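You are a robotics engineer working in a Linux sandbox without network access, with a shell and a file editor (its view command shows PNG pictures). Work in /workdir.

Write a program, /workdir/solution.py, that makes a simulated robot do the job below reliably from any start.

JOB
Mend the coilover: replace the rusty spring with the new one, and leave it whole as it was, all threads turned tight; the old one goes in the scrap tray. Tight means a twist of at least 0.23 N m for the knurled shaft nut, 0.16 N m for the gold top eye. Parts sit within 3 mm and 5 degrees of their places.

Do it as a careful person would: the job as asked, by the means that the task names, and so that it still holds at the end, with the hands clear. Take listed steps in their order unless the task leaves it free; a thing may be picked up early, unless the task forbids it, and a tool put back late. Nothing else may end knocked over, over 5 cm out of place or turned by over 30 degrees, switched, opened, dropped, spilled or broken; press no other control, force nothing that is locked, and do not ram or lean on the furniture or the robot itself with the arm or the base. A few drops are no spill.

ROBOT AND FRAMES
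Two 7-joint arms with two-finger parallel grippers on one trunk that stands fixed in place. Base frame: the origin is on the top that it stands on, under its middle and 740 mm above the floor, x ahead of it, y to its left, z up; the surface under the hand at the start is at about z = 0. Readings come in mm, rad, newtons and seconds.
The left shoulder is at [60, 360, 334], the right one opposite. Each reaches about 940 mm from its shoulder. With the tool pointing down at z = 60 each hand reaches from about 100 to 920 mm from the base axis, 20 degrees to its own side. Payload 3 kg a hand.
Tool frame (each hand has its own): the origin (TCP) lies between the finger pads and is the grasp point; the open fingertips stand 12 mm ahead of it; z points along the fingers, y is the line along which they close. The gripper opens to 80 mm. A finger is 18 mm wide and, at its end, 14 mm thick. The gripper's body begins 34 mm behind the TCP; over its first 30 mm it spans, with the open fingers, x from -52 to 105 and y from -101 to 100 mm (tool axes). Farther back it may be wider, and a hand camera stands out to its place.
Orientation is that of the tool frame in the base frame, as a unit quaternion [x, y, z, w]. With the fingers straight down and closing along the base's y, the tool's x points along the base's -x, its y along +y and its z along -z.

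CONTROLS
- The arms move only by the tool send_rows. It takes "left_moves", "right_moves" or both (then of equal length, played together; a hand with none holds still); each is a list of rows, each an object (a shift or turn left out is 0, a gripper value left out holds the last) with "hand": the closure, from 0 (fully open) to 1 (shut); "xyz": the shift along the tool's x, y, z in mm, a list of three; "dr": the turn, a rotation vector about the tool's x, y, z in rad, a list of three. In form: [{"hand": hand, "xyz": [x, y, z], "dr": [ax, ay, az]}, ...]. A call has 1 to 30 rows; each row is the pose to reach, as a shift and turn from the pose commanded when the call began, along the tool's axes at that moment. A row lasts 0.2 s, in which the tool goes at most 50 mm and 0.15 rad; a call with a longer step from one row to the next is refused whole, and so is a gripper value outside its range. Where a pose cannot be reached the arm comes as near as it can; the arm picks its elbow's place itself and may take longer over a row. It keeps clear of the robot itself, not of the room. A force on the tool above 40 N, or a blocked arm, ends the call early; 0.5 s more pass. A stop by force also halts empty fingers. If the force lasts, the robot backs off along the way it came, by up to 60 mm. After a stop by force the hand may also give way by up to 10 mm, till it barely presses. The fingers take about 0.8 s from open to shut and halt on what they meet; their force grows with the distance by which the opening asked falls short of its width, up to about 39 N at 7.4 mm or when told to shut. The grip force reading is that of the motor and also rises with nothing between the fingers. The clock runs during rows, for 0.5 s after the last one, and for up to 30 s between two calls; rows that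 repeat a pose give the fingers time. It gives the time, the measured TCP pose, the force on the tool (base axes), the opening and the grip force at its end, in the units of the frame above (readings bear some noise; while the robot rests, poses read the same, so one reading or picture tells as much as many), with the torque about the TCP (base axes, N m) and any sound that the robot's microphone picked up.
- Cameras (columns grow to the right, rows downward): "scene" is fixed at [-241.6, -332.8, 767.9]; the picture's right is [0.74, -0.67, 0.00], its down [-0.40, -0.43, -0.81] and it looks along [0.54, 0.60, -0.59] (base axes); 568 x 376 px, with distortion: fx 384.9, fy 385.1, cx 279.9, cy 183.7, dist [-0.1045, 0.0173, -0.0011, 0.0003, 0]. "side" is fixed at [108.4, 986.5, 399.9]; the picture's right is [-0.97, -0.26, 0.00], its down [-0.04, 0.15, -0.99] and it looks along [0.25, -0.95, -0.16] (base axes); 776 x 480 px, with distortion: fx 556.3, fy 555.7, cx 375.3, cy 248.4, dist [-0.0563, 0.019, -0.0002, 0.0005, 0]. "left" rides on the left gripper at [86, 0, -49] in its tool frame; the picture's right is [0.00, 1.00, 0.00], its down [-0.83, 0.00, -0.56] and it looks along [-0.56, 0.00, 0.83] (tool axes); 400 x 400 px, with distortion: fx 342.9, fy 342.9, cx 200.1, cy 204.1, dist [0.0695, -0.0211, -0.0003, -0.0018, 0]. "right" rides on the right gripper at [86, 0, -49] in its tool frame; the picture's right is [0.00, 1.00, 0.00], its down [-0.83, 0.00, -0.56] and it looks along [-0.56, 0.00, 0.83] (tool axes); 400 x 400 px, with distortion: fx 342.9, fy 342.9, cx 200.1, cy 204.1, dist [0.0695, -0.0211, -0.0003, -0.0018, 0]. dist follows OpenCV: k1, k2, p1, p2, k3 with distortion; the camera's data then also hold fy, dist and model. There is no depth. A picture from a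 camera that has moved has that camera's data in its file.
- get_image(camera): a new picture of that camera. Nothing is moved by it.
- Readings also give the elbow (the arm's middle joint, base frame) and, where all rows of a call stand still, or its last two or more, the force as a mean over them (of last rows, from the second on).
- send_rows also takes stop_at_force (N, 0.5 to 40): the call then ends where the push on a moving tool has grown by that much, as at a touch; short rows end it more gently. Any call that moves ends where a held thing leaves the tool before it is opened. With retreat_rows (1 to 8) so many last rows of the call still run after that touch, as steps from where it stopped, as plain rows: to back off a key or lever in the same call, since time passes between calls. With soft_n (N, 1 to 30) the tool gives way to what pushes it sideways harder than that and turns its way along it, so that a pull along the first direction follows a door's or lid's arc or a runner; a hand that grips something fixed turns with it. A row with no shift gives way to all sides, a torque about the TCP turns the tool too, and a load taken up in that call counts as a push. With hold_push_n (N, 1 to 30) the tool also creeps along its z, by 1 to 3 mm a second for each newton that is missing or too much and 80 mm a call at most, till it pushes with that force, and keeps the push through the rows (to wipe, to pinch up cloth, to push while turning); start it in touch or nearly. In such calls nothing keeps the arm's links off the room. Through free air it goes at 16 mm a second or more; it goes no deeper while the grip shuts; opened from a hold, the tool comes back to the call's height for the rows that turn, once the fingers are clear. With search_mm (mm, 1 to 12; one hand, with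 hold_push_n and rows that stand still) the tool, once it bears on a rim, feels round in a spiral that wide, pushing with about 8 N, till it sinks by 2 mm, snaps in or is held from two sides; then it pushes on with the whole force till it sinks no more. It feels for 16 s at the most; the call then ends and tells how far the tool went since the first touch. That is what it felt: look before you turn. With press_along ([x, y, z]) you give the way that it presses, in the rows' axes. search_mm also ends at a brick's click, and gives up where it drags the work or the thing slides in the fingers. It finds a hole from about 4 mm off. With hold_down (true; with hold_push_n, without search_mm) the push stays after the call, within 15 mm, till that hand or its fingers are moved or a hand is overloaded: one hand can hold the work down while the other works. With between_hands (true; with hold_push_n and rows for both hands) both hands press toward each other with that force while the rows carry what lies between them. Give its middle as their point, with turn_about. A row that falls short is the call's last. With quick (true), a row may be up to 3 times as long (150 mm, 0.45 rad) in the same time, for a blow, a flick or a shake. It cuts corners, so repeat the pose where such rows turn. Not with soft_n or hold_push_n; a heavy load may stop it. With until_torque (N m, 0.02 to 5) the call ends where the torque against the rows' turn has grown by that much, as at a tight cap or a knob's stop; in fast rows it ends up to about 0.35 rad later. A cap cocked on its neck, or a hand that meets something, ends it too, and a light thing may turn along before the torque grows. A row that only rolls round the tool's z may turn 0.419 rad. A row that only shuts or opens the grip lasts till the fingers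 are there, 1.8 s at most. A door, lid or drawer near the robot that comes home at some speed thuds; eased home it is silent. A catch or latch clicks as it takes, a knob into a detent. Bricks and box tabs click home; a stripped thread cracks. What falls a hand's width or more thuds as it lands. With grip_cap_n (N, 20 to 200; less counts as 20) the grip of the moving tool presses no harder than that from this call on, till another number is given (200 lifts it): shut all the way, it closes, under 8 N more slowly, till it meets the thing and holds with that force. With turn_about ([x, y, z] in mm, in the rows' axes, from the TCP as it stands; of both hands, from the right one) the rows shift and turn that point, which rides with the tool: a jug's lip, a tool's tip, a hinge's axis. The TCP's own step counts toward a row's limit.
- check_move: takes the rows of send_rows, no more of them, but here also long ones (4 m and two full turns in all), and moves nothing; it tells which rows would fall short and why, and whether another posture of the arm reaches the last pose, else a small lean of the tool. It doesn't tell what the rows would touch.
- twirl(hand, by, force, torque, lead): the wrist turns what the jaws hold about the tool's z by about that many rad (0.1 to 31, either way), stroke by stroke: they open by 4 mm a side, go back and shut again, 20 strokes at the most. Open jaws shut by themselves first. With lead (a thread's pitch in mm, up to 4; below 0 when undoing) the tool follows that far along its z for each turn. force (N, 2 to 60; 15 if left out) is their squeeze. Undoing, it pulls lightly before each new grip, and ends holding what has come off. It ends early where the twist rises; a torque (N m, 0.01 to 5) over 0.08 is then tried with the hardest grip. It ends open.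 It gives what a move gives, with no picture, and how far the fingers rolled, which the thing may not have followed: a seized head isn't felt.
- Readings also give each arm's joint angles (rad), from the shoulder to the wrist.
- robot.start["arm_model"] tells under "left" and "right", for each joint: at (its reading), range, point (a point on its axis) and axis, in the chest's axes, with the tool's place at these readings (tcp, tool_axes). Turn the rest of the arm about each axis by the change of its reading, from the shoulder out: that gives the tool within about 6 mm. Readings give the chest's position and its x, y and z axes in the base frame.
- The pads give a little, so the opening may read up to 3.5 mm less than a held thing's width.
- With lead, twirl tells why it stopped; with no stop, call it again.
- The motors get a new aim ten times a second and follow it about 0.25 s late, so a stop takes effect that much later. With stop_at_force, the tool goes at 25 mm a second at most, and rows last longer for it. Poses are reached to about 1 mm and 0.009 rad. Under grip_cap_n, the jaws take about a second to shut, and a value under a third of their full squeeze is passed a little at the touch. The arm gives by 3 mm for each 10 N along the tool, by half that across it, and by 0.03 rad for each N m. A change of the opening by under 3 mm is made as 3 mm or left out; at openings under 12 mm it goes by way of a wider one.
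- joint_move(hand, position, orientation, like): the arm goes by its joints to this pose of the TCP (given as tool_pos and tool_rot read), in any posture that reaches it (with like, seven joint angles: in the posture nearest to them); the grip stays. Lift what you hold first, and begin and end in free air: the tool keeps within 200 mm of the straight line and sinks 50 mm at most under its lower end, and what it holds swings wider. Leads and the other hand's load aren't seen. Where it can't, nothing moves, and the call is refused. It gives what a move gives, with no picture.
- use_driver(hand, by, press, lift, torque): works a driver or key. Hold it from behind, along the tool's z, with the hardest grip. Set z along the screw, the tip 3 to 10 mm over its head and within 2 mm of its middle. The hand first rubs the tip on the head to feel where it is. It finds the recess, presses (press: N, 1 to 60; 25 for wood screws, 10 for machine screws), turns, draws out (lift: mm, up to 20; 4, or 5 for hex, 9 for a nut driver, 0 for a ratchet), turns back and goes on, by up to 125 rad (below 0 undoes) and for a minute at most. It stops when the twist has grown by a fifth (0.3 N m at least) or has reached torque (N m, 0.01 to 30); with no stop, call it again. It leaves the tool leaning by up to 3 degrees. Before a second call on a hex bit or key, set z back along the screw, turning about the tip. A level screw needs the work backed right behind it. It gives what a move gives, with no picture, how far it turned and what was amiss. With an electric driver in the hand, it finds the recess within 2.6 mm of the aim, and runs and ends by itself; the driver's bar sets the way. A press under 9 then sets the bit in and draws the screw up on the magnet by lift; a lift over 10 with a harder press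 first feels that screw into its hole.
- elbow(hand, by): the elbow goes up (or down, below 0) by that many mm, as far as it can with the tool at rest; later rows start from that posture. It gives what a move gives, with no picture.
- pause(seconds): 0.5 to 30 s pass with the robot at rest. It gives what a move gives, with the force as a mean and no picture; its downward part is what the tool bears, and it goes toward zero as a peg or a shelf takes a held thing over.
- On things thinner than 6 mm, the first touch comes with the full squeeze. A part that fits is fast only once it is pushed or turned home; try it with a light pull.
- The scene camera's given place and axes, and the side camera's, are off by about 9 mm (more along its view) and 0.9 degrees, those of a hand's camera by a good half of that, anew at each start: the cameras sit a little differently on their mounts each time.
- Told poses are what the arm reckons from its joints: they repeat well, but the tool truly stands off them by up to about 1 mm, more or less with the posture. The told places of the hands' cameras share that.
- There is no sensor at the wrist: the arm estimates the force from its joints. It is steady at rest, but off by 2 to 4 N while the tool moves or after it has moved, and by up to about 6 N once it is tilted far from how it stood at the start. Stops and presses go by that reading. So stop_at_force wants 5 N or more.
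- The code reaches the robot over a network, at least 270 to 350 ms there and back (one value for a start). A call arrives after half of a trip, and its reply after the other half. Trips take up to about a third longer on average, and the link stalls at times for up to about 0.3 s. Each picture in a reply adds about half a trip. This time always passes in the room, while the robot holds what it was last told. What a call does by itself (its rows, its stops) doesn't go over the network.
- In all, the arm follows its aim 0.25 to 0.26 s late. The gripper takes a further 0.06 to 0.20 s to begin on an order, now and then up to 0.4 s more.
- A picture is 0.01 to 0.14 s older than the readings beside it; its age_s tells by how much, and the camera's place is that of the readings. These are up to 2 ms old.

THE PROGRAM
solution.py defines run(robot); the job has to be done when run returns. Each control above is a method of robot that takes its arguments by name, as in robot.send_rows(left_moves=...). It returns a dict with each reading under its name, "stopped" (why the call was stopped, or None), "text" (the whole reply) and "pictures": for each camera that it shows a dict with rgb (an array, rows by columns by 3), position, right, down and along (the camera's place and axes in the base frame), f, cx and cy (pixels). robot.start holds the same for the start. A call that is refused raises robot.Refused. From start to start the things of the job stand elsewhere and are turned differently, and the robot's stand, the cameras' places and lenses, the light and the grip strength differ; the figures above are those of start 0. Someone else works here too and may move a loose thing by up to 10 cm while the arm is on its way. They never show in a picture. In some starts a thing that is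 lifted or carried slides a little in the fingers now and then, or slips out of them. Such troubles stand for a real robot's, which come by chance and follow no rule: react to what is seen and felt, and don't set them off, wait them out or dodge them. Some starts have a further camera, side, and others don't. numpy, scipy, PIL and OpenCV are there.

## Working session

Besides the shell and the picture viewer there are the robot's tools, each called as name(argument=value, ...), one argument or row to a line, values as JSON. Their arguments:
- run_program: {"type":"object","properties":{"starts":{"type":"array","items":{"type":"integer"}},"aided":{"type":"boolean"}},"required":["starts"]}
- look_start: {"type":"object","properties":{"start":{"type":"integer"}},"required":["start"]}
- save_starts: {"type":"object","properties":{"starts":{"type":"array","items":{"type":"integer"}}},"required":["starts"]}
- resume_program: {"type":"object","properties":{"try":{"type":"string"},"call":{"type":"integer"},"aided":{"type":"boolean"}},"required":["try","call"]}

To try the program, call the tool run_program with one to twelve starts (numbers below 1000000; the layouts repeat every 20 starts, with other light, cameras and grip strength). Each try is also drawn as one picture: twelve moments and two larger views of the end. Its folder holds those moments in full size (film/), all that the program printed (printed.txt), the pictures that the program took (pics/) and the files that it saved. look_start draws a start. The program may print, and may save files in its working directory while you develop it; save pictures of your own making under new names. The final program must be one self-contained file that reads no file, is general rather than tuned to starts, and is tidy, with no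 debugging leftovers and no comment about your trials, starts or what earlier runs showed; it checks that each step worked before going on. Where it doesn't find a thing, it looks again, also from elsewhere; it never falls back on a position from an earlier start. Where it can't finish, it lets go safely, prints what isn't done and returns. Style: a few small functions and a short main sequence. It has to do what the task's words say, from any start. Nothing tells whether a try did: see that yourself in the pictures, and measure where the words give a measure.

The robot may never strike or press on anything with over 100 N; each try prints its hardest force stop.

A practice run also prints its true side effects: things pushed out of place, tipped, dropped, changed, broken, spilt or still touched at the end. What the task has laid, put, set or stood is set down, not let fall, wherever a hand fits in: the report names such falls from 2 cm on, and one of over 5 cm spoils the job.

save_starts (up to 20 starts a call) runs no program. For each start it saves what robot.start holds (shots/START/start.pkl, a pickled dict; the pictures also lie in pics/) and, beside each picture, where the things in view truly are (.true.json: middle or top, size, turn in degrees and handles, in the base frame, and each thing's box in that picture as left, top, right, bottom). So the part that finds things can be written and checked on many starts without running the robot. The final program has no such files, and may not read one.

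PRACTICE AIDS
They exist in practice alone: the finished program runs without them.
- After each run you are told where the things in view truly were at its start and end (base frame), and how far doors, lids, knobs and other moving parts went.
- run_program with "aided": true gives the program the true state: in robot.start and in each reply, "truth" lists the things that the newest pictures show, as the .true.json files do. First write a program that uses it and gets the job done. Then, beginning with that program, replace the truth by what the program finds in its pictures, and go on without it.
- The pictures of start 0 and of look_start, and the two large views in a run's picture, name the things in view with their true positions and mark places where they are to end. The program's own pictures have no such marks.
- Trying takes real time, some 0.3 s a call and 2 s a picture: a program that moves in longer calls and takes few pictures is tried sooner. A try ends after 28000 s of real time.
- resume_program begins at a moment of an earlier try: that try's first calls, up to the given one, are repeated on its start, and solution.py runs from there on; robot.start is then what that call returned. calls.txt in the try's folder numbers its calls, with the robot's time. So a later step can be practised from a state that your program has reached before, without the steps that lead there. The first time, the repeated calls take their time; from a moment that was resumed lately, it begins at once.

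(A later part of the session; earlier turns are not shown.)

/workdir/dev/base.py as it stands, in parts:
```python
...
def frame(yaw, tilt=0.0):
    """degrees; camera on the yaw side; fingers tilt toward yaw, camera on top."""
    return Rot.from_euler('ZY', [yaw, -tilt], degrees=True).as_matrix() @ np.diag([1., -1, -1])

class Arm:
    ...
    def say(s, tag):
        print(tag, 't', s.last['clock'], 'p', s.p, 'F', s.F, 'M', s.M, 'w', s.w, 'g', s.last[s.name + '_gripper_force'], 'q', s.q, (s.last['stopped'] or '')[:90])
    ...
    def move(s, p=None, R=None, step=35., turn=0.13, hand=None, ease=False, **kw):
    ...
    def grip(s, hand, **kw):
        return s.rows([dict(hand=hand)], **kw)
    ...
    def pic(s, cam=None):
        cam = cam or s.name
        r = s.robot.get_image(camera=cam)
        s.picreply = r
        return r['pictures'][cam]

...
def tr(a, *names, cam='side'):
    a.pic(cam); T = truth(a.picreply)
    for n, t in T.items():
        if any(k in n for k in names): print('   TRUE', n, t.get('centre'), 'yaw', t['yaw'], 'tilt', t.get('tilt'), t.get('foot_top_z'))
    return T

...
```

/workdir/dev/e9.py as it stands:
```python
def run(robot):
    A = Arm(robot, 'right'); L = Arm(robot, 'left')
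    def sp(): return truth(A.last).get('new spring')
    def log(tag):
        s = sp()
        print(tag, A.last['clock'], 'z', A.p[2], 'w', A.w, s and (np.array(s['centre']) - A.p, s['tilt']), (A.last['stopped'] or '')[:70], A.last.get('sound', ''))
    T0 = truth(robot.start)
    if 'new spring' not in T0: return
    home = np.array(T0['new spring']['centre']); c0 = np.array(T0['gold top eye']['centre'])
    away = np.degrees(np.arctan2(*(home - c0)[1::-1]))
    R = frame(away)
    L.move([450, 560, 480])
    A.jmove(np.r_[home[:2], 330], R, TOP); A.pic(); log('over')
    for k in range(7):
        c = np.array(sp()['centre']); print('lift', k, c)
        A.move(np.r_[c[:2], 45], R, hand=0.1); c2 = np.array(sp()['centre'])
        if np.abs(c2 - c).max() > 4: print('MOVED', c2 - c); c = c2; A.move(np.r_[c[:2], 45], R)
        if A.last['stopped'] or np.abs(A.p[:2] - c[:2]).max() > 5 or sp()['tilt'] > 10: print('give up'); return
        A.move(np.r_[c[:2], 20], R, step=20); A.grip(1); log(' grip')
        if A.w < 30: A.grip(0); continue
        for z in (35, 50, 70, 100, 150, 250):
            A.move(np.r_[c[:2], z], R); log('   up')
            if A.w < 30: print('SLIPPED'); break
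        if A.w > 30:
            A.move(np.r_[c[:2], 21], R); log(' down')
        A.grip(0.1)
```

run_program(
  starts=[5,25,45,65,32,52],
  aided=true,
)

```text
start 5: the program crashed; ended at 3 s after 2 calls; force stops 0; side effects: none; picture: runs/010_start5/film.png
truly, at the start (base frame, mm): new spring middle [329.0, 255.0, 13.0], turned -34.0 degrees; red spring coupler middle [368.0, 120.0, 80.0], turned -90.0 degrees; yellow main spring middle [368.0, 120.0, 124.0], turned -90.0 degrees; white spring seat middle [368.0, 120.0, 166.0], turned -90.0 degrees; bronze thrust washer middle [368.0, 120.0, 176.0], turned -90.0 degrees; black top perch middle [368.0, 120.0, 186.0], turned -90.0 degrees; knurled shaft nut middle [368.0, 120.0, 197.0], turned -90.0 degrees; gold top eye middle [368.0, 120.0, 223.0], turned -90.0 degrees; rusty spring middle [368.0, 120.0, 63.0], turned -90.0 degrees; scrap top [438.0, -118.0, 4.0], turned -54.0 degrees; leaflet middle [546.0, 400.0, 133.0], turned -90.0 degrees
truly, at the end (base frame, mm): new spring middle [329.0, 255.0, 13.0], turned -34.0 degrees; red spring coupler middle [368.0, 120.0, 80.0], turned -90.0 degrees; yellow main spring middle [368.0, 120.0, 124.0], turned -90.0 degrees; white spring seat middle [368.0, 120.0, 166.0], turned -90.0 degrees; bronze thrust washer middle [368.0, 120.0, 176.0], turned -90.0 degrees; black top perch middle [368.0, 120.0, 186.0], turned -90.0 degrees; knurled shaft nut middle [368.0, 120.0, 197.0], turned -90.0 degrees; gold top eye middle [368.0, 120.0, 223.0], turned -90.0 degrees; rusty spring middle [368.0, 120.0, 63.0], turned -90.0 degrees; scrap top [438.0, -118.0, 4.0], turned -54.0 degrees; leaflet middle [546.0, 400.0, 133.0], turned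 -90.0 degrees
Traceback (most recent call last):
  File "solution.py", line 105, in run
    A.jmove(np.r_[home[:2], 330], R, TOP); A.pic(); log('over')
    ~~~~~~~^^^^^^^^^^^^^^^^^^^^^^^^^^^^^^
  File "solution.py", line 61, in jmove
    s.last = s.robot.joint_move(hand=s.name, position=list(map(float, p)), orientation=list(Rot.from_matrix(R).as_quat()), **kw)
             ~~~~~~~~~~~~~~~~~~^^^^^^^^^^^^^^^^^^^^^^^^^^^^^^^^^^^^^^^^^^^^^^^^^^^^^^^^^^^^^^^^^^^^^^^^^^^^^^^^^^^^^^^^^^^^^^^^^
Refused: it found no way there; nothing moved

start 25: the program crashed; ended at 2 s after 2 calls; force stops 0; side effects: none; picture: runs/010_start25/film.png
truly, at the start (base frame, mm): new spring middle [329.0, 255.0, 13.0], turned -34.0 degrees; red spring coupler middle [368.0, 120.0, 80.0], turned -90.0 degrees; yellow main spring middle [368.0, 120.0, 124.0], turned -90.0 degrees; white spring seat middle [368.0, 120.0, 166.0], turned -90.0 degrees; bronze thrust washer middle [368.0, 120.0, 176.0], turned -90.0 degrees; black top perch middle [368.0, 120.0, 186.0], turned -90.0 degrees; knurled shaft nut middle [368.0, 120.0, 197.0], turned -90.0 degrees; gold top eye middle [368.0, 120.0, 223.0], turned -90.0 degrees; rusty spring middle [368.0, 120.0, 63.0], turned -90.0 degrees; scrap top [438.0, -118.0, 4.0], turned -54.0 degrees; leaflet middle [546.0, 401.0, 133.0], turned -90.0 degrees; scrap tray middle [438.0, -118.0, 14.0], turned -54.0 degrees
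truly, at the end (base frame, mm): new spring middle [329.0, 255.0, 13.0], turned -34.0 degrees; red spring coupler middle [368.0, 120.0, 80.0], turned -90.0 degrees; yellow main spring middle [368.0, 120.0, 124.0], turned -90.0 degrees; white spring seat middle [368.0, 120.0, 166.0], turned -90.0 degrees; bronze thrust washer middle [368.0, 120.0, 176.0], turned -90.0 degrees; black top perch middle [368.0, 120.0, 186.0], turned -90.0 degrees; knurled shaft nut middle [368.0, 120.0, 197.0], turned -90.0 degrees; gold top eye middle [368.0, 120.0, 223.0], turned -90.0 degrees; rusty spring middle [368.0, 120.0, 63.0], turned -90.0 degrees; scrap top [438.0, -118.0, 4.0], turned -54.0 degrees; scrap tray middle [438.0, -118.0, 14.0], turned -54.0 degrees; leaflet middle [546.0, 401.0, 133.0], turned -90.0 degrees
Traceback (most recent call last):
  File "solution.py", line 105, in run
    A.jmove(np.r_[home[:2], 330], R, TOP); A.pic(); log('over')
    ~~~~~~~^^^^^^^^^^^^^^^^^^^^^^^^^^^^^^
  File "solution.py", line 61, in jmove
    s.last = s.robot.joint_move(hand=s.name, position=list(map(float, p)), orientation=list(Rot.from_matrix(R).as_quat()), **kw)
             ~~~~~~~~~~~~~~~~~~^^^^^^^^^^^^^^^^^^^^^^^^^^^^^^^^^^^^^^^^^^^^^^^^^^^^^^^^^^^^^^^^^^^^^^^^^^^^^^^^^^^^^^^^^^^^^^^^^
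Refused: it found no way there; nothing moved

start 45: the program crashed; ended at 2 s after 2 calls; force stops 0; side effects: none; picture: runs/010_start45/film.png
truly, at the start (base frame, mm): new spring middle [329.0, 255.0, 13.0], turned -34.0 degrees; red spring coupler middle [368.0, 120.0, 80.0], turned -90.0 degrees; yellow main spring middle [368.0, 120.0, 124.0], turned -90.0 degrees; white spring seat middle [368.0, 120.0, 166.0], turned -90.0 degrees; bronze thrust washer middle [368.0, 120.0, 176.0], turned -90.0 degrees; black top perch middle [368.0, 120.0, 186.0], turned -90.0 degrees; knurled shaft nut middle [368.0, 120.0, 197.0], turned -90.0 degrees; gold top eye middle [368.0, 120.0, 223.0], turned -90.0 degrees; rusty spring middle [368.0, 120.0, 63.0], turned -90.0 degrees; leaflet middle [546.0, 401.0, 133.0], turned -90.0 degrees
truly, at the end (base frame, mm): new spring middle [329.0, 255.0, 13.0], turned -34.0 degrees; red spring coupler middle [368.0, 120.0, 80.0], turned -90.0 degrees; yellow main spring middle [368.0, 120.0, 124.0], turned -90.0 degrees; white spring seat middle [368.0, 120.0, 166.0], turned -90.0 degrees; bronze thrust washer middle [368.0, 120.0, 176.0], turned -90.0 degrees; black top perch middle [368.0, 120.0, 186.0], turned -90.0 degrees; knurled shaft nut middle [368.0, 120.0, 197.0], turned -90.0 degrees; gold top eye middle [368.0, 120.0, 223.0], turned -90.0 degrees; rusty spring middle [368.0, 120.0, 63.0], turned -90.0 degrees; leaflet middle [546.0, 401.0, 133.0], turned -90.0 degrees
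Traceback (most recent call last):
  File "solution.py", line 105, in run
    A.jmove(np.r_[home[:2], 330], R, TOP); A.pic(); log('over')
    ~~~~~~~^^^^^^^^^^^^^^^^^^^^^^^^^^^^^^
  File "solution.py", line 61, in jmove
    s.last = s.robot.joint_move(hand=s.name, position=list(map(float, p)), orientation=list(Rot.from_matrix(R).as_quat()), **kw)
             ~~~~~~~~~~~~~~~~~~^^^^^^^^^^^^^^^^^^^^^^^^^^^^^^^^^^^^^^^^^^^^^^^^^^^^^^^^^^^^^^^^^^^^^^^^^^^^^^^^^^^^^^^^^^^^^^^^^
Refused: it found no way there; nothing moved

start 65: the program crashed; ended at 3 s after 2 calls; force stops 0; side effects: none; picture: runs/010_start65/film.png
truly, at the start (base frame, mm): new spring middle [329.0, 255.0, 13.0], turned -34.0 degrees; red spring coupler middle [368.0, 120.0, 80.0], turned -90.0 degrees; yellow main spring middle [368.0, 120.0, 124.0], turned -90.0 degrees; white spring seat middle [368.0, 120.0, 166.0], turned -90.0 degrees; bronze thrust washer middle [368.0, 120.0, 176.0], turned -90.0 degrees; black top perch middle [368.0, 120.0, 186.0], turned -90.0 degrees; knurled shaft nut middle [368.0, 120.0, 197.0], turned -90.0 degrees; gold top eye middle [368.0, 120.0, 223.0], turned -90.0 degrees; rusty spring middle [368.0, 120.0, 63.0], turned -90.0 degrees; scrap top [438.0, -118.0, 4.0], turned -54.0 degrees; leaflet middle [546.0, 400.0, 133.0], turned -90.0 degrees
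truly, at the end (base frame, mm): new spring middle [329.0, 255.0, 13.0], turned -34.0 degrees; red spring coupler middle [368.0, 120.0, 80.0], turned -90.0 degrees; yellow main spring middle [368.0, 120.0, 124.0], turned -90.0 degrees; white spring seat middle [368.0, 120.0, 166.0], turned -90.0 degrees; bronze thrust washer middle [368.0, 120.0, 176.0], turned -90.0 degrees; black top perch middle [368.0, 120.0, 186.0], turned -90.0 degrees; knurled shaft nut middle [368.0, 120.0, 197.0], turned -90.0 degrees; gold top eye middle [368.0, 120.0, 223.0], turned -90.0 degrees; rusty spring middle [368.0, 120.0, 63.0], turned -90.0 degrees; scrap top [438.0, -118.0, 4.0], turned -54.0 degrees; leaflet middle [546.0, 400.0, 133.0], turned -90.0 degrees
Traceback (most recent call last):
  File "solution.py", line 105, in run
    A.jmove(np.r_[home[:2], 330], R, TOP); A.pic(); log('over')
    ~~~~~~~^^^^^^^^^^^^^^^^^^^^^^^^^^^^^^
  File "solution.py", line 61, in jmove
    s.last = s.robot.joint_move(hand=s.name, position=list(map(float, p)), orientation=list(Rot.from_matrix(R).as_quat()), **kw)
             ~~~~~~~~~~~~~~~~~~^^^^^^^^^^^^^^^^^^^^^^^^^^^^^^^^^^^^^^^^^^^^^^^^^^^^^^^^^^^^^^^^^^^^^^^^^^^^^^^^^^^^^^^^^^^^^^^^^
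Refused: it found no way there; nothing moved

start 32: the program crashed; ended at 4 s after 2 calls; force stops 0; side effects: none; picture: runs/010_start32/film.png
truly, at the start (base frame, mm): new spring middle [246.0, 149.0, 13.0], turned 56.0 degrees; red spring coupler middle [318.0, 20.0, 80.0], turned -90.0 degrees; yellow main spring middle [318.0, 20.0, 124.0], turned -90.0 degrees; white spring seat middle [318.0, 20.0, 166.0], turned -90.0 degrees; bronze thrust washer middle [318.0, 20.0, 176.0], turned -90.0 degrees; black top perch middle [318.0, 20.0, 186.0], turned -90.0 degrees; knurled shaft nut middle [318.0, 20.0, 197.0], turned -90.0 degrees; gold top eye middle [318.0, 20.0, 223.0], turned -90.0 degrees; rusty spring middle [318.0, 20.0, 63.0], turned -90.0 degrees; scrap top [283.0, -164.0, 4.0], turned -90.0 degrees; leaflet middle [546.0, 268.0, 133.0], turned -92.0 degrees
truly, at the end (base frame, mm): new spring middle [246.0, 149.0, 13.0], turned 56.0 degrees; red spring coupler middle [318.0, 20.0, 80.0], turned -90.0 degrees; yellow main spring middle [318.0, 20.0, 124.0], turned -90.0 degrees; white spring seat middle [318.0, 20.0, 166.0], turned -90.0 degrees; bronze thrust washer middle [318.0, 20.0, 176.0], turned -90.0 degrees; black top perch middle [318.0, 20.0, 186.0], turned -90.0 degrees; knurled shaft nut middle [318.0, 20.0, 197.0], turned -90.0 degrees; gold top eye middle [318.0, 20.0, 223.0], turned -90.0 degrees; rusty spring middle [318.0, 20.0, 63.0], turned -90.0 degrees; scrap top [283.0, -164.0, 4.0], turned -90.0 degrees
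Traceback (most recent call last):
  File "solution.py", line 105, in run
    A.jmove(np.r_[home[:2], 330], R, TOP); A.pic(); log('over')
    ~~~~~~~^^^^^^^^^^^^^^^^^^^^^^^^^^^^^^
  File "solution.py", line 61, in jmove
    s.last = s.robot.joint_move(hand=s.name, position=list(map(float, p)), orientation=list(Rot.from_matrix(R).as_quat()), **kw)
             ~~~~~~~~~~~~~~~~~~^^^^^^^^^^^^^^^^^^^^^^^^^^^^^^^^^^^^^^^^^^^^^^^^^^^^^^^^^^^^^^^^^^^^^^^^^^^^^^^^^^^^^^^^^^^^^^^^^
Refused: it found no way there; nothing moved

start 52: the program crashed; ended at 4 s after 2 calls; force stops 0; side effects: none; picture: runs/010_start52/film.png
truly, at the start (base frame, mm): new spring middle [246.0, 149.0, 13.0], turned 56.0 degrees; red spring coupler middle [318.0, 20.0, 80.0], turned -90.0 degrees; yellow main spring middle [318.0, 20.0, 124.0], turned -90.0 degrees; white spring seat middle [318.0, 20.0, 166.0], turned -90.0 degrees; bronze thrust washer middle [318.0, 20.0, 176.0], turned -90.0 degrees; black top perch middle [318.0, 20.0, 186.0], turned -90.0 degrees; knurled shaft nut middle [318.0, 20.0, 197.0], turned -90.0 degrees; gold top eye middle [318.0, 20.0, 223.0], turned -90.0 degrees; rusty spring middle [318.0, 20.0, 63.0], turned -90.0 degrees; scrap top [283.0, -164.0, 4.0], turned -90.0 degrees; leaflet middle [546.0, 268.0, 133.0], turned -92.0 degrees
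truly, at the end (base frame, mm): new spring middle [246.0, 149.0, 13.0], turned 56.0 degrees; red spring coupler middle [318.0, 20.0, 80.0], turned -90.0 degrees; yellow main spring middle [318.0, 20.0, 124.0], turned -90.0 degrees; white spring seat middle [318.0, 20.0, 166.0], turned -90.0 degrees; bronze thrust washer middle [318.0, 20.0, 176.0], turned -90.0 degrees; black top perch middle [318.0, 20.0, 186.0], turned -90.0 degrees; knurled shaft nut middle [318.0, 20.0, 197.0], turned -90.0 degrees; gold top eye middle [318.0, 20.0, 223.0], turned -90.0 degrees; rusty spring middle [318.0, 20.0, 63.0], turned -90.0 degrees; scrap top [283.0, -164.0, 4.0], turned -90.0 degrees
Traceback (most recent call last):
  File "solution.py", line 105, in run
    A.jmove(np.r_[home[:2], 330], R, TOP); A.pic(); log('over')
    ~~~~~~~^^^^^^^^^^^^^^^^^^^^^^^^^^^^^^
  File "solution.py", line 61, in jmove
    s.last = s.robot.joint_move(hand=s.name, position=list(map(float, p)), orientation=list(Rot.from_matrix(R).as_quat()), **kw)
             ~~~~~~~~~~~~~~~~~~^^^^^^^^^^^^^^^^^^^^^^^^^^^^^^^^^^^^^^^^^^^^^^^^^^^^^^^^^^^^^^^^^^^^^^^^^^^^^^^^^^^^^^^^^^^^^^^^^
Refused: it found no way there; nothing moved
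```

```bash
cd /workdir; for d in runs/010_*; do echo $d $(grep -c lift $d/log.txt); grep -B3 -E "SLIPPED|MOVED|give" $d/log.txt; done
```

```text
runs/010_start25 0
runs/010_start32 0
runs/010_start45 0
runs/010_start5 0
runs/010_start52 0
runs/010_start65 0
```

```bash
cd /workdir; sed -i 's/    R = frame(away)/    R = frame(min(max(away % 360, 160), 250))/; s/A.jmove(np.r_\[home\[:2\], 330\], R, TOP)/A.move(np.r_[home[:2], 330], R)/; s/L.move(\[450, 560, 480\])/L.move([350, 700, 480])/' dev/e9.py; cat dev/base.py dev/e9.py > solution.py
```

```text
(no output)
```

run_program(
  starts=[5],
  aided=true,
)

```text
start 5: the program ran to its end; ended at 116 s after 80 calls; force stops 0; side effects: none; picture: runs/011_start5/film.png
truly, at the start (base frame, mm): new spring middle [329.0, 255.0, 13.0], turned -34.0 degrees; red spring coupler middle [368.0, 120.0, 80.0], turned -90.0 degrees; yellow main spring middle [368.0, 120.0, 124.0], turned -90.0 degrees; white spring seat middle [368.0, 120.0, 166.0], turned -90.0 degrees; bronze thrust washer middle [368.0, 120.0, 176.0], turned -90.0 degrees; black top perch middle [368.0, 120.0, 186.0], turned -90.0 degrees; knurled shaft nut middle [368.0, 120.0, 197.0], turned -90.0 degrees; gold top eye middle [368.0, 120.0, 223.0], turned -90.0 degrees; rusty spring middle [368.0, 120.0, 63.0], turned -90.0 degrees; scrap top [438.0, -118.0, 4.0], turned -54.0 degrees; leaflet middle [546.0, 400.0, 133.0], turned -90.0 degrees
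truly, at the end (base frame, mm): new spring middle [266.0, 336.0, 13.0], turned -111.0 degrees; red spring coupler middle [368.0, 120.0, 80.0], turned -90.0 degrees; yellow main spring middle [368.0, 120.0, 124.0], turned -90.0 degrees; white spring seat middle [368.0, 120.0, 166.0], turned -90.0 degrees; bronze thrust washer middle [368.0, 120.0, 176.0], turned -90.0 degrees; black top perch middle [368.0, 120.0, 186.0], turned -90.0 degrees; knurled shaft nut middle [368.0, 120.0, 197.0], turned -90.0 degrees; gold top eye middle [368.0, 120.0, 223.0], turned -90.0 degrees; rusty spring middle [368.0, 120.0, 63.0], turned -90.0 degrees; scrap top [438.0, -118.0, 4.0], turned -54.0 degrees; leaflet middle [546.0, 400.0, 133.0], turned -90.0 degrees; scrap tray middle [438.0, -118.0, 14.0], turned -54.0 degrees
```

```bash
cd /workdir; for d in runs/011_*; do echo $d $(grep -c lift $d/log.txt); grep -B3 -E "SLIPPED|MOVED|give" $d/log.txt; done
```

```text
runs/011_start5 7
```

```bash
cd /workdir; d=runs/011_start5; grep lift $d/log.txt; awk '/lift 2/,/lift 4/' $d/log.txt | cut -c1-150
```

```text
lift 0 [329. 255.  13.]
lift 1 [328. 254.  13.]
lift 2 [329. 254.  13.]
lift 3 [328. 256.  13.]
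lift 4 [329. 256.  13.]
lift 5 [328. 256.  13.]
lift 6 [328. 257.  13.]
lift 2 [329. 254.  13.]
 grip 43.1 z 19.5 w 51.7 (array([-0.1,  0.3, -6.5]), 0)  
   up 44.1 z 35.0 w 51.7 (array([-0.2, -0.5, -6. ]), 0)  
   up 45.4 z 49.8 w 51.7 (array([-0.8, -0.4, -5.8]), 0)  
   up 46.4 z 70.2 w 51.7 (array([-1.2, -0.2, -6.2]), 1)  
   up 47.5 z 100.1 w 51.7 (array([-0.1, -0.3, -6.1]), 0)  
   up 48.7 z 150.0 w 51.7 (array([-0.7,  0. , -7. ]), 0)  
   up 50.1 z 250.3 w 51.7 (array([-0.1, -0.3, -6.3]), 0)  
 down 52.4 z 20.7 w 51.7 (array([-0.5,  0.1, -6.7]), 0)  
lift 3 [328. 256.  13.]
 grip 58.0 z 21.0 w 51.7 (array([ 0.6, -0.8, -8. ]), 0)  
   up 59.0 z 34.0 w 51.7 (array([ 0.7, -0.9, -8. ]), 1)  
   up 60.8 z 51.0 w 51.7 (array([ 1.1, -0.5, -8. ]), 0)  
   up 61.8 z 69.2 w 51.7 (array([ 0.8,  0.1, -8.2]), 0)  
   up 63.0 z 100.2 w 51.7 (array([ 1. , -0.3, -8.2]), 0)  
   up 64.2 z 150.6 w 51.7 (array([ 0.6, -0.1, -7.6]), 1)  
   up 66.4 z 248.9 w 51.7 (array([ 1.3, -0.5, -7.9]), 0)  
 down 68.7 z 20.9 w 51.7 (array([ 1.2, -0.2, -7.9]), 0)  
lift 4 [329. 256.  13.]
```

```bash
cd /workdir; d=runs/011_start5; awk '/lift 6/,0' $d/log.txt | cut -c1-170; awk '{print $NF, $0}' $d/log.txt | grep -c up
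```

```text
lift 6 [328. 257.  13.]
 grip 104.9 z 19.7 w 51.7 (array([ 0.1, -0.2, -6.7]), 0)  
   up 106.2 z 35.1 w 51.7 (array([-0.1, -0.4, -6.1]), 0)  
   up 107.3 z 50.1 w 51.7 (array([ 0.2, -0.8, -6.1]), 0)  
   up 108.3 z 69.7 w 51.7 (array([ 0.4,  0.1, -6.7]), 0)  
   up 109.4 z 101.1 w 51.7 (array([ 0.7, -0.6, -7.1]), 0)  
   up 110.6 z 148.7 w 51.7 (array([ 0. , -0.6, -6.7]), 0)  
   up 112.0 z 251.3 w 51.7 (array([ 0.1, -0.4, -6.3]), 0)  
 down 114.3 z 32.5 w 0.0 (array([-62.6,  78.3, -18.5]), 1) stopped in row 7 (right hand): the held thing left the tool; the comma 
42
```

```bash
cd /workdir
cat > dev/e10.py <<'EOF'
def run(robot):
    c = np.array([318., 170, 0])
    A = Arm(robot, 'right')
    A.move([480, -200, 260], frame(80, 80))
    for tilt in (80, 72, 60, 50):
        R = frame(80, tilt)
        A.move([540, -270, 70], R); A.move([540, -270, 0], R, step=4, stop_at_force=6); A.say('table %d' % tilt); A.move([540, -270, 70], R)
    A.move([540, -270, 260], frame(80, 72))
    R = frame(90, 72)
    A.move(c + [0, -60, 260], R); A.move(c + [0, -60, 110], R)
    A.move(c + [0, 20, 100], R, step=3, stop_at_force=6); A.say('camera touch'); A.pic()
    A.move(c + [0, -4, 100], R, hand=0.15)
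    A.move(c + [0, -4, 60], R, step=3, stop_at_force=6); A.say('bottom')
    A.move(A.p + [0, 0, 2], R); A.grip(1); A.say('grip'); tr(A, 'rusty'); A.pic()
    A.move(c + [0, -4, 100], R, step=8); A.say('up'); tr(A, 'rusty')
    p = A.p
    for v in ([7, 0, 0], [-7, 0, 0], [0, 0, 0]):
        A.move(p + v, R); print('   wiggle', v, A.p - p, A.F)
    A.move(c + [0, -4, 250], R, step=20); A.say('up'); tr(A, 'rusty'); A.pic()
    A.move([322, -40, 250], R); A.move([322, -40, 80], frame(90, 55)); A.move([322, -40, 20], frame(90, 55), step=3, stop_at_force=6); A.say('tray'); tr(A, 'rusty', 'scrap', cam='scene'); A.pic()
    A.grip(0.1); A.move([322, -40, 260], R); tr(A, 'rusty', 'scrap', cam='scene')
EOF
cat dev/base.py dev/e10.py > solution.py; tail -2 runs/008_start0/calls.txt
```

```text
212 523.7 s send_rows
213 526.8 s send_rows
```

resume_program(
  try="runs/008_start0",
  call=213,
  aided=true,
)

```text
start 0: the program ran to its end; ended at 597 s after 40 calls; force stops 0; side effects: none; picture: runs/012_start0/film.png
truly, at the start (base frame, mm): new spring middle [198.0, 177.0, 13.0], turned 117.0 degrees; red spring coupler middle [318.0, 170.0, 80.0], turned -90.0 degrees; yellow main spring middle [318.0, 170.0, 124.0], turned -90.0 degrees; white spring seat middle [318.0, 170.0, 166.0], turned -90.0 degrees; bronze thrust washer middle [318.0, 170.0, 176.0], turned -90.0 degrees; black top perch middle [318.0, 170.0, 186.0], turned -90.0 degrees; knurled shaft nut middle [318.0, 170.0, 197.0], turned -90.0 degrees; gold top eye middle [318.0, 170.0, 223.0], turned -90.0 degrees; rusty spring middle [318.0, 170.0, 63.0], turned -90.0 degrees; scrap top [322.0, -40.0, 4.0], turned -92.0 degrees
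truly, at the end (base frame, mm): new spring middle [198.0, 177.0, 13.0], turned 117.0 degrees; red spring coupler middle [188.0, 54.0, 84.0], turned -90.0 degrees; yellow main spring middle [188.0, 54.0, 40.0], turned -90.0 degrees; white spring seat middle [541.0, -150.0, 6.0], turned -90.0 degrees; bronze thrust washer middle [471.0, -230.0, 4.0], turned -90.0 degrees; black top perch middle [458.0, -151.0, 6.0], turned -90.0 degrees; knurled shaft nut middle [470.0, -60.0, 5.0], turned 90.0 degrees; gold top eye middle [400.0, 60.0, 20.0], turned -90.0 degrees; rusty spring middle [319.0, -41.0, 17.0], turned -96.0 degrees; scrap top [322.0, -40.0, 4.0], turned -92.0 degrees; scrap tray middle [322.0, -40.0, 14.0], turned -92.0 degrees; leaflet middle [598.0, 228.0, 133.0], turned -93.0 degrees
```

```bash
cd /workdir; d=$(ls -d runs/* | tail -1); cut -c1-125 $d/log.txt; tail -1 $d/calls.txt
```

```text
table 80 t 534.6 p [ 540.5 -269.6   43.2] F [-0.2 -0.6  0.5] M [-0.23 -0.06 -0.26] w 79.8 g 0.0 q [ 0.56  0.95 -0.76  2.21  1
table 72 t 539.7 p [ 540.6 -269.3   35.8] F [-0.8 -1.1  1.1] M [-0.24 -0.24 -0.35] w 79.8 g 0.0 q [ 0.64  0.93 -0.8   2.24  1
table 60 t 545.4 p [ 540.6 -270.1   22. ] F [-0.9 -0.8  2.5] M [-0.42 -0.01 -0.2 ] w 79.8 g 0.1 q [ 0.75  0.88 -0.84  2.27  1
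table 50 t 551.8 p [ 539.9 -270.1   14.5] F [ 0.1 -1.5  2. ] M [-0.21 -0.05 -0.08] w 79.8 g 0.0 q [ 0.87  0.87 -0.89  2.29  1
camera touch t 567.3 p [318.4 183.1 101.8] F [ 0.8 -0.8 -1.9] M [0.04 0.03 0.  ] w 79.8 g 0.1 q [ 1.62  0.59 -0.59  2.3   2.5
bottom t 572.2 p [318.2 165.8  74.5] F [ 0.2 -1.3  3.8] M [-0.47  0.06 -0.13] w 67.9 g 0.0 q [ 1.58  0.64 -0.56  2.33  2.57  
grip t 576.0 p [317.7 166.2  76.3] F [ 1.7 -1.3  0.6] M [-0.12 -0.16 -0.25] w 49.0 g 39.3 q [ 1.58  0.63 -0.56  2.33  2.57  1
   TRUE rusty spring [318.0, 170.0, 63.0] yaw -90.0 tilt 0 [50.0, 76.0]
up t 578.2 p [317.6 165.6  99.9] F [ 0.2  0.  -3.2] M [-0.19 -0.15 -0.38] w 49.0 g 38.5 q [ 1.58  0.56 -0.57  2.35  2.54  1.1
   TRUE rusty spring [318.0, 170.0, 87.0] yaw -90.0 tilt 1 [73.0, 100.0]
   wiggle [7, 0, 0] [ 4.6  0.5 -0.8] [-6.6 -2.  -1.8]
   wiggle [-7, 0, 0] [-3.5 -0.2  1.1] [ 2.9  0.4 -0.7]
   wiggle [0, 0, 0] [-0.9  0.  -0.3] [ 0.2  0.1 -0.9]
up t 584.0 p [317.1 165.6 250.4] F [ 0.6 -0.5 -1.1] M [-0.08 -0.13 -0.2 ] w 49.0 g 39.3 q [ 1.64  0.12 -0.62  2.4   2.33  0.7
   TRUE rusty spring [317.0, 170.0, 237.0] yaw -90.0 tilt 0 [223.0, 250.0]
tray t 592.2 p [322.6 -39.8  44.3] F [ 1.7 -0.9 -0.5] M [-0.08  0.01 -0.11] w 49.0 g 39.1 q [ 1.48  0.47 -0.73  2.69  2.23  1
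   TRUE rusty spring [323.0, -40.0, 30.0] yaw -90.0 tilt 17 [10.0, 51.0]
   TRUE scrap None yaw -92.0 tilt None None
   TRUE scrap tray [322.0, -40.0, 14.0] yaw -92.0 tilt 0 [0.0, 28.0]
   TRUE rusty spring [319.0, -41.0, 17.0] yaw -96.0 tilt 0 [4.0, 30.0]
   TRUE scrap None yaw -92.0 tilt None None
   TRUE scrap tray [322.0, -40.0, 14.0] yaw -92.0 tilt 0 [0.0, 28.0]
253 596.7 s get_image
```

```bash
cd /workdir && ls && cat dev/base.py && ls runs shots
```

```text
dev
m.png
m_scene.png
pics
runs
shots
solution.py
start0
z0.png
import numpy as np, cv2, json, pickle, os, sys
from scipy.spatial.transform import Rotation as Rot
np.set_printoptions(precision=2, suppress=True, linewidth=200)
rad = np.radians

def tool_axes(heading, tilt=0.0):
    down = np.array([[-1., 0, 0], [0, 1, 0], [0, 0, -1]])
    return Rot.from_euler('z', heading).as_matrix() @ Rot.from_euler('y', -tilt).as_matrix() @ down

def frame(yaw, tilt=0.0):
    """degrees; camera on the yaw side; fingers tilt toward yaw, camera on top."""
    return Rot.from_euler('ZY', [yaw, -tilt], degrees=True).as_matrix() @ np.diag([1., -1, -1])

class Arm:
    def __init__(s, robot, name):
        s.robot, s.name, s.last = robot, name, robot.start
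    @property
    def p(s): return np.array(s.last[s.name + '_tool_pos'], float)
    @property
    def R(s): return Rot.from_quat(s.last[s.name + '_tool_rot']).as_matrix()
    @property
    def q(s): return np.array(s.last[s.name + '_joint angles'])
    @property
    def F(s): return np.array(s.last[s.name + '_wrist_force'])
    @property
    def M(s): return np.array(s.last[s.name + '_moment'])
    @property
    def w(s): return s.last[s.name + '_width']
    def say(s, tag):
        print(tag, 't', s.last['clock'], 'p', s.p, 'F', s.F, 'M', s.M, 'w', s.w, 'g', s.last[s.name + '_gripper_force'], 'q', s.q, (s.last['stopped'] or '')[:90])
    def rows(s, rows, **kw):
        s.last = s.robot.send_rows(**{s.name + '_moves': rows}, **kw)
        return s.last
    def move(s, p=None, R=None, step=35., turn=0.13, hand=None, ease=False, **kw):
        p = s.p if p is None else np.array(p, float)
        R = s.R if R is None else R
        d = s.R.T @ (p - s.p); r = Rot.from_matrix(s.R.T @ R).as_rotvec()
        if abs(r[2]) > 1.2:
            q7 = s.q[6] + r[2]
            if not -3.55 < q7 < 2.0 and -3.55 < q7 - np.sign(r[2]) * 2 * np.pi < 2.0:
                r = r * (1 - 2 * np.pi / np.linalg.norm(r))
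        n = int(max(1, np.ceil(max(np.linalg.norm(d) / step, np.linalg.norm(r) / turn) * (1.6 if ease else 1))))
        f = np.arange(1, n + 1) / n
        if ease: f = (1 - np.cos(np.pi * f)) / 2
        rows = [dict(xyz=list(d * k), dr=list(r * k)) for k in f[:30]]
        if hand is not None:
            for x in rows: x['hand'] = hand
        s.rows(rows, **kw)
        if n > 30 and not s.last['stopped']: s.move(p, R, step, turn, hand, ease, **kw)
        return s.last
    def settle(s, p, R, tol=0.25, log=False):
        for k in range(4):
            e = np.array(p) - s.p; a = Rot.from_matrix(s.R.T @ R).magnitude()
            if log: print('   settle', e, round(a, 4))
            if np.abs(e).max() <= tol and a < 0.006: break
            s.move(p, R)
    def grip(s, hand, **kw):
        return s.rows([dict(hand=hand)], **kw)
    def jmove(s, p, R, like=None):
        kw = {} if like is None else dict(like=list(map(float, like)))
        s.last = s.robot.joint_move(hand=s.name, position=list(map(float, p)), orientation=list(Rot.from_matrix(R).as_quat()), **kw)
        return s.last
    def pic(s, cam=None):
        cam = cam or s.name
        r = s.robot.get_image(camera=cam)
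        s.picreply = r
        return r['pictures'][cam]

def truth(reply):
    return {t['name']: t for t in reply.get('truth', [])}

def tr(a, *names, cam='side'):
    a.pic(cam); T = truth(a.picreply)
    for n, t in T.items():
        if any(k in n for k in names): print('   TRUE', n, t.get('centre'), 'yaw', t['yaw'], 'tilt', t.get('tilt'), t.get('foot_top_z'))
    return T

def roll(A, ang, dz=0.0, rate=0.4, hand=None, **kw):
    n = int(np.ceil(abs(ang) / rate))
    rows = [dict(dr=[0, 0, ang * (i + 1) / n], xyz=[0, 0, dz * (i + 1) / n]) for i in range(n)]
    if hand is not None:
        for x in rows: x['hand'] = hand
    return A.rows(rows, **kw)
def extra(A): print('    ', [l for l in A.last['text'].split('\n') if not l.startswith(('left', 'right', 'chest', 'clock'))])

def park(A, xy, z, up=290, hand=0.0):
    A.move(np.r_[A.p[:2], up]); A.move(np.r_[xy, up]); A.move(np.r_[xy, z + 8])
    A.move(np.r_[xy, z - 3], step=2, stop_at_force=6); A.say('parked')
    A.grip(hand); A.move(np.r_[xy, up])
TOP = [0.7, 0.2, 0.35, 2.2, -0.1, 0.9, -0.4]
SIDE = [0.4, 0.2, 0.45, 2.5, 2.35, 1.15, 0.22]
sys.stdout = open('log.txt', 'w', buffering=1) if 'runs' in os.getcwd() else sys.stdout
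runs:
002_start0
003_start0
004_start0
005_start0
006_start0
007_start0
008_start0
009_start11
009_start12
009_start13
009_start17
009_start2
009_start4
009_start5
009_start8
010_start25
010_start32
010_start45
010_start5
010_start52
010_start65
011_start5
012_start0

shots:
0
1
10
11
12
13
14
15
16
17
18
19
2
3
4
5
6
7
8
9
```

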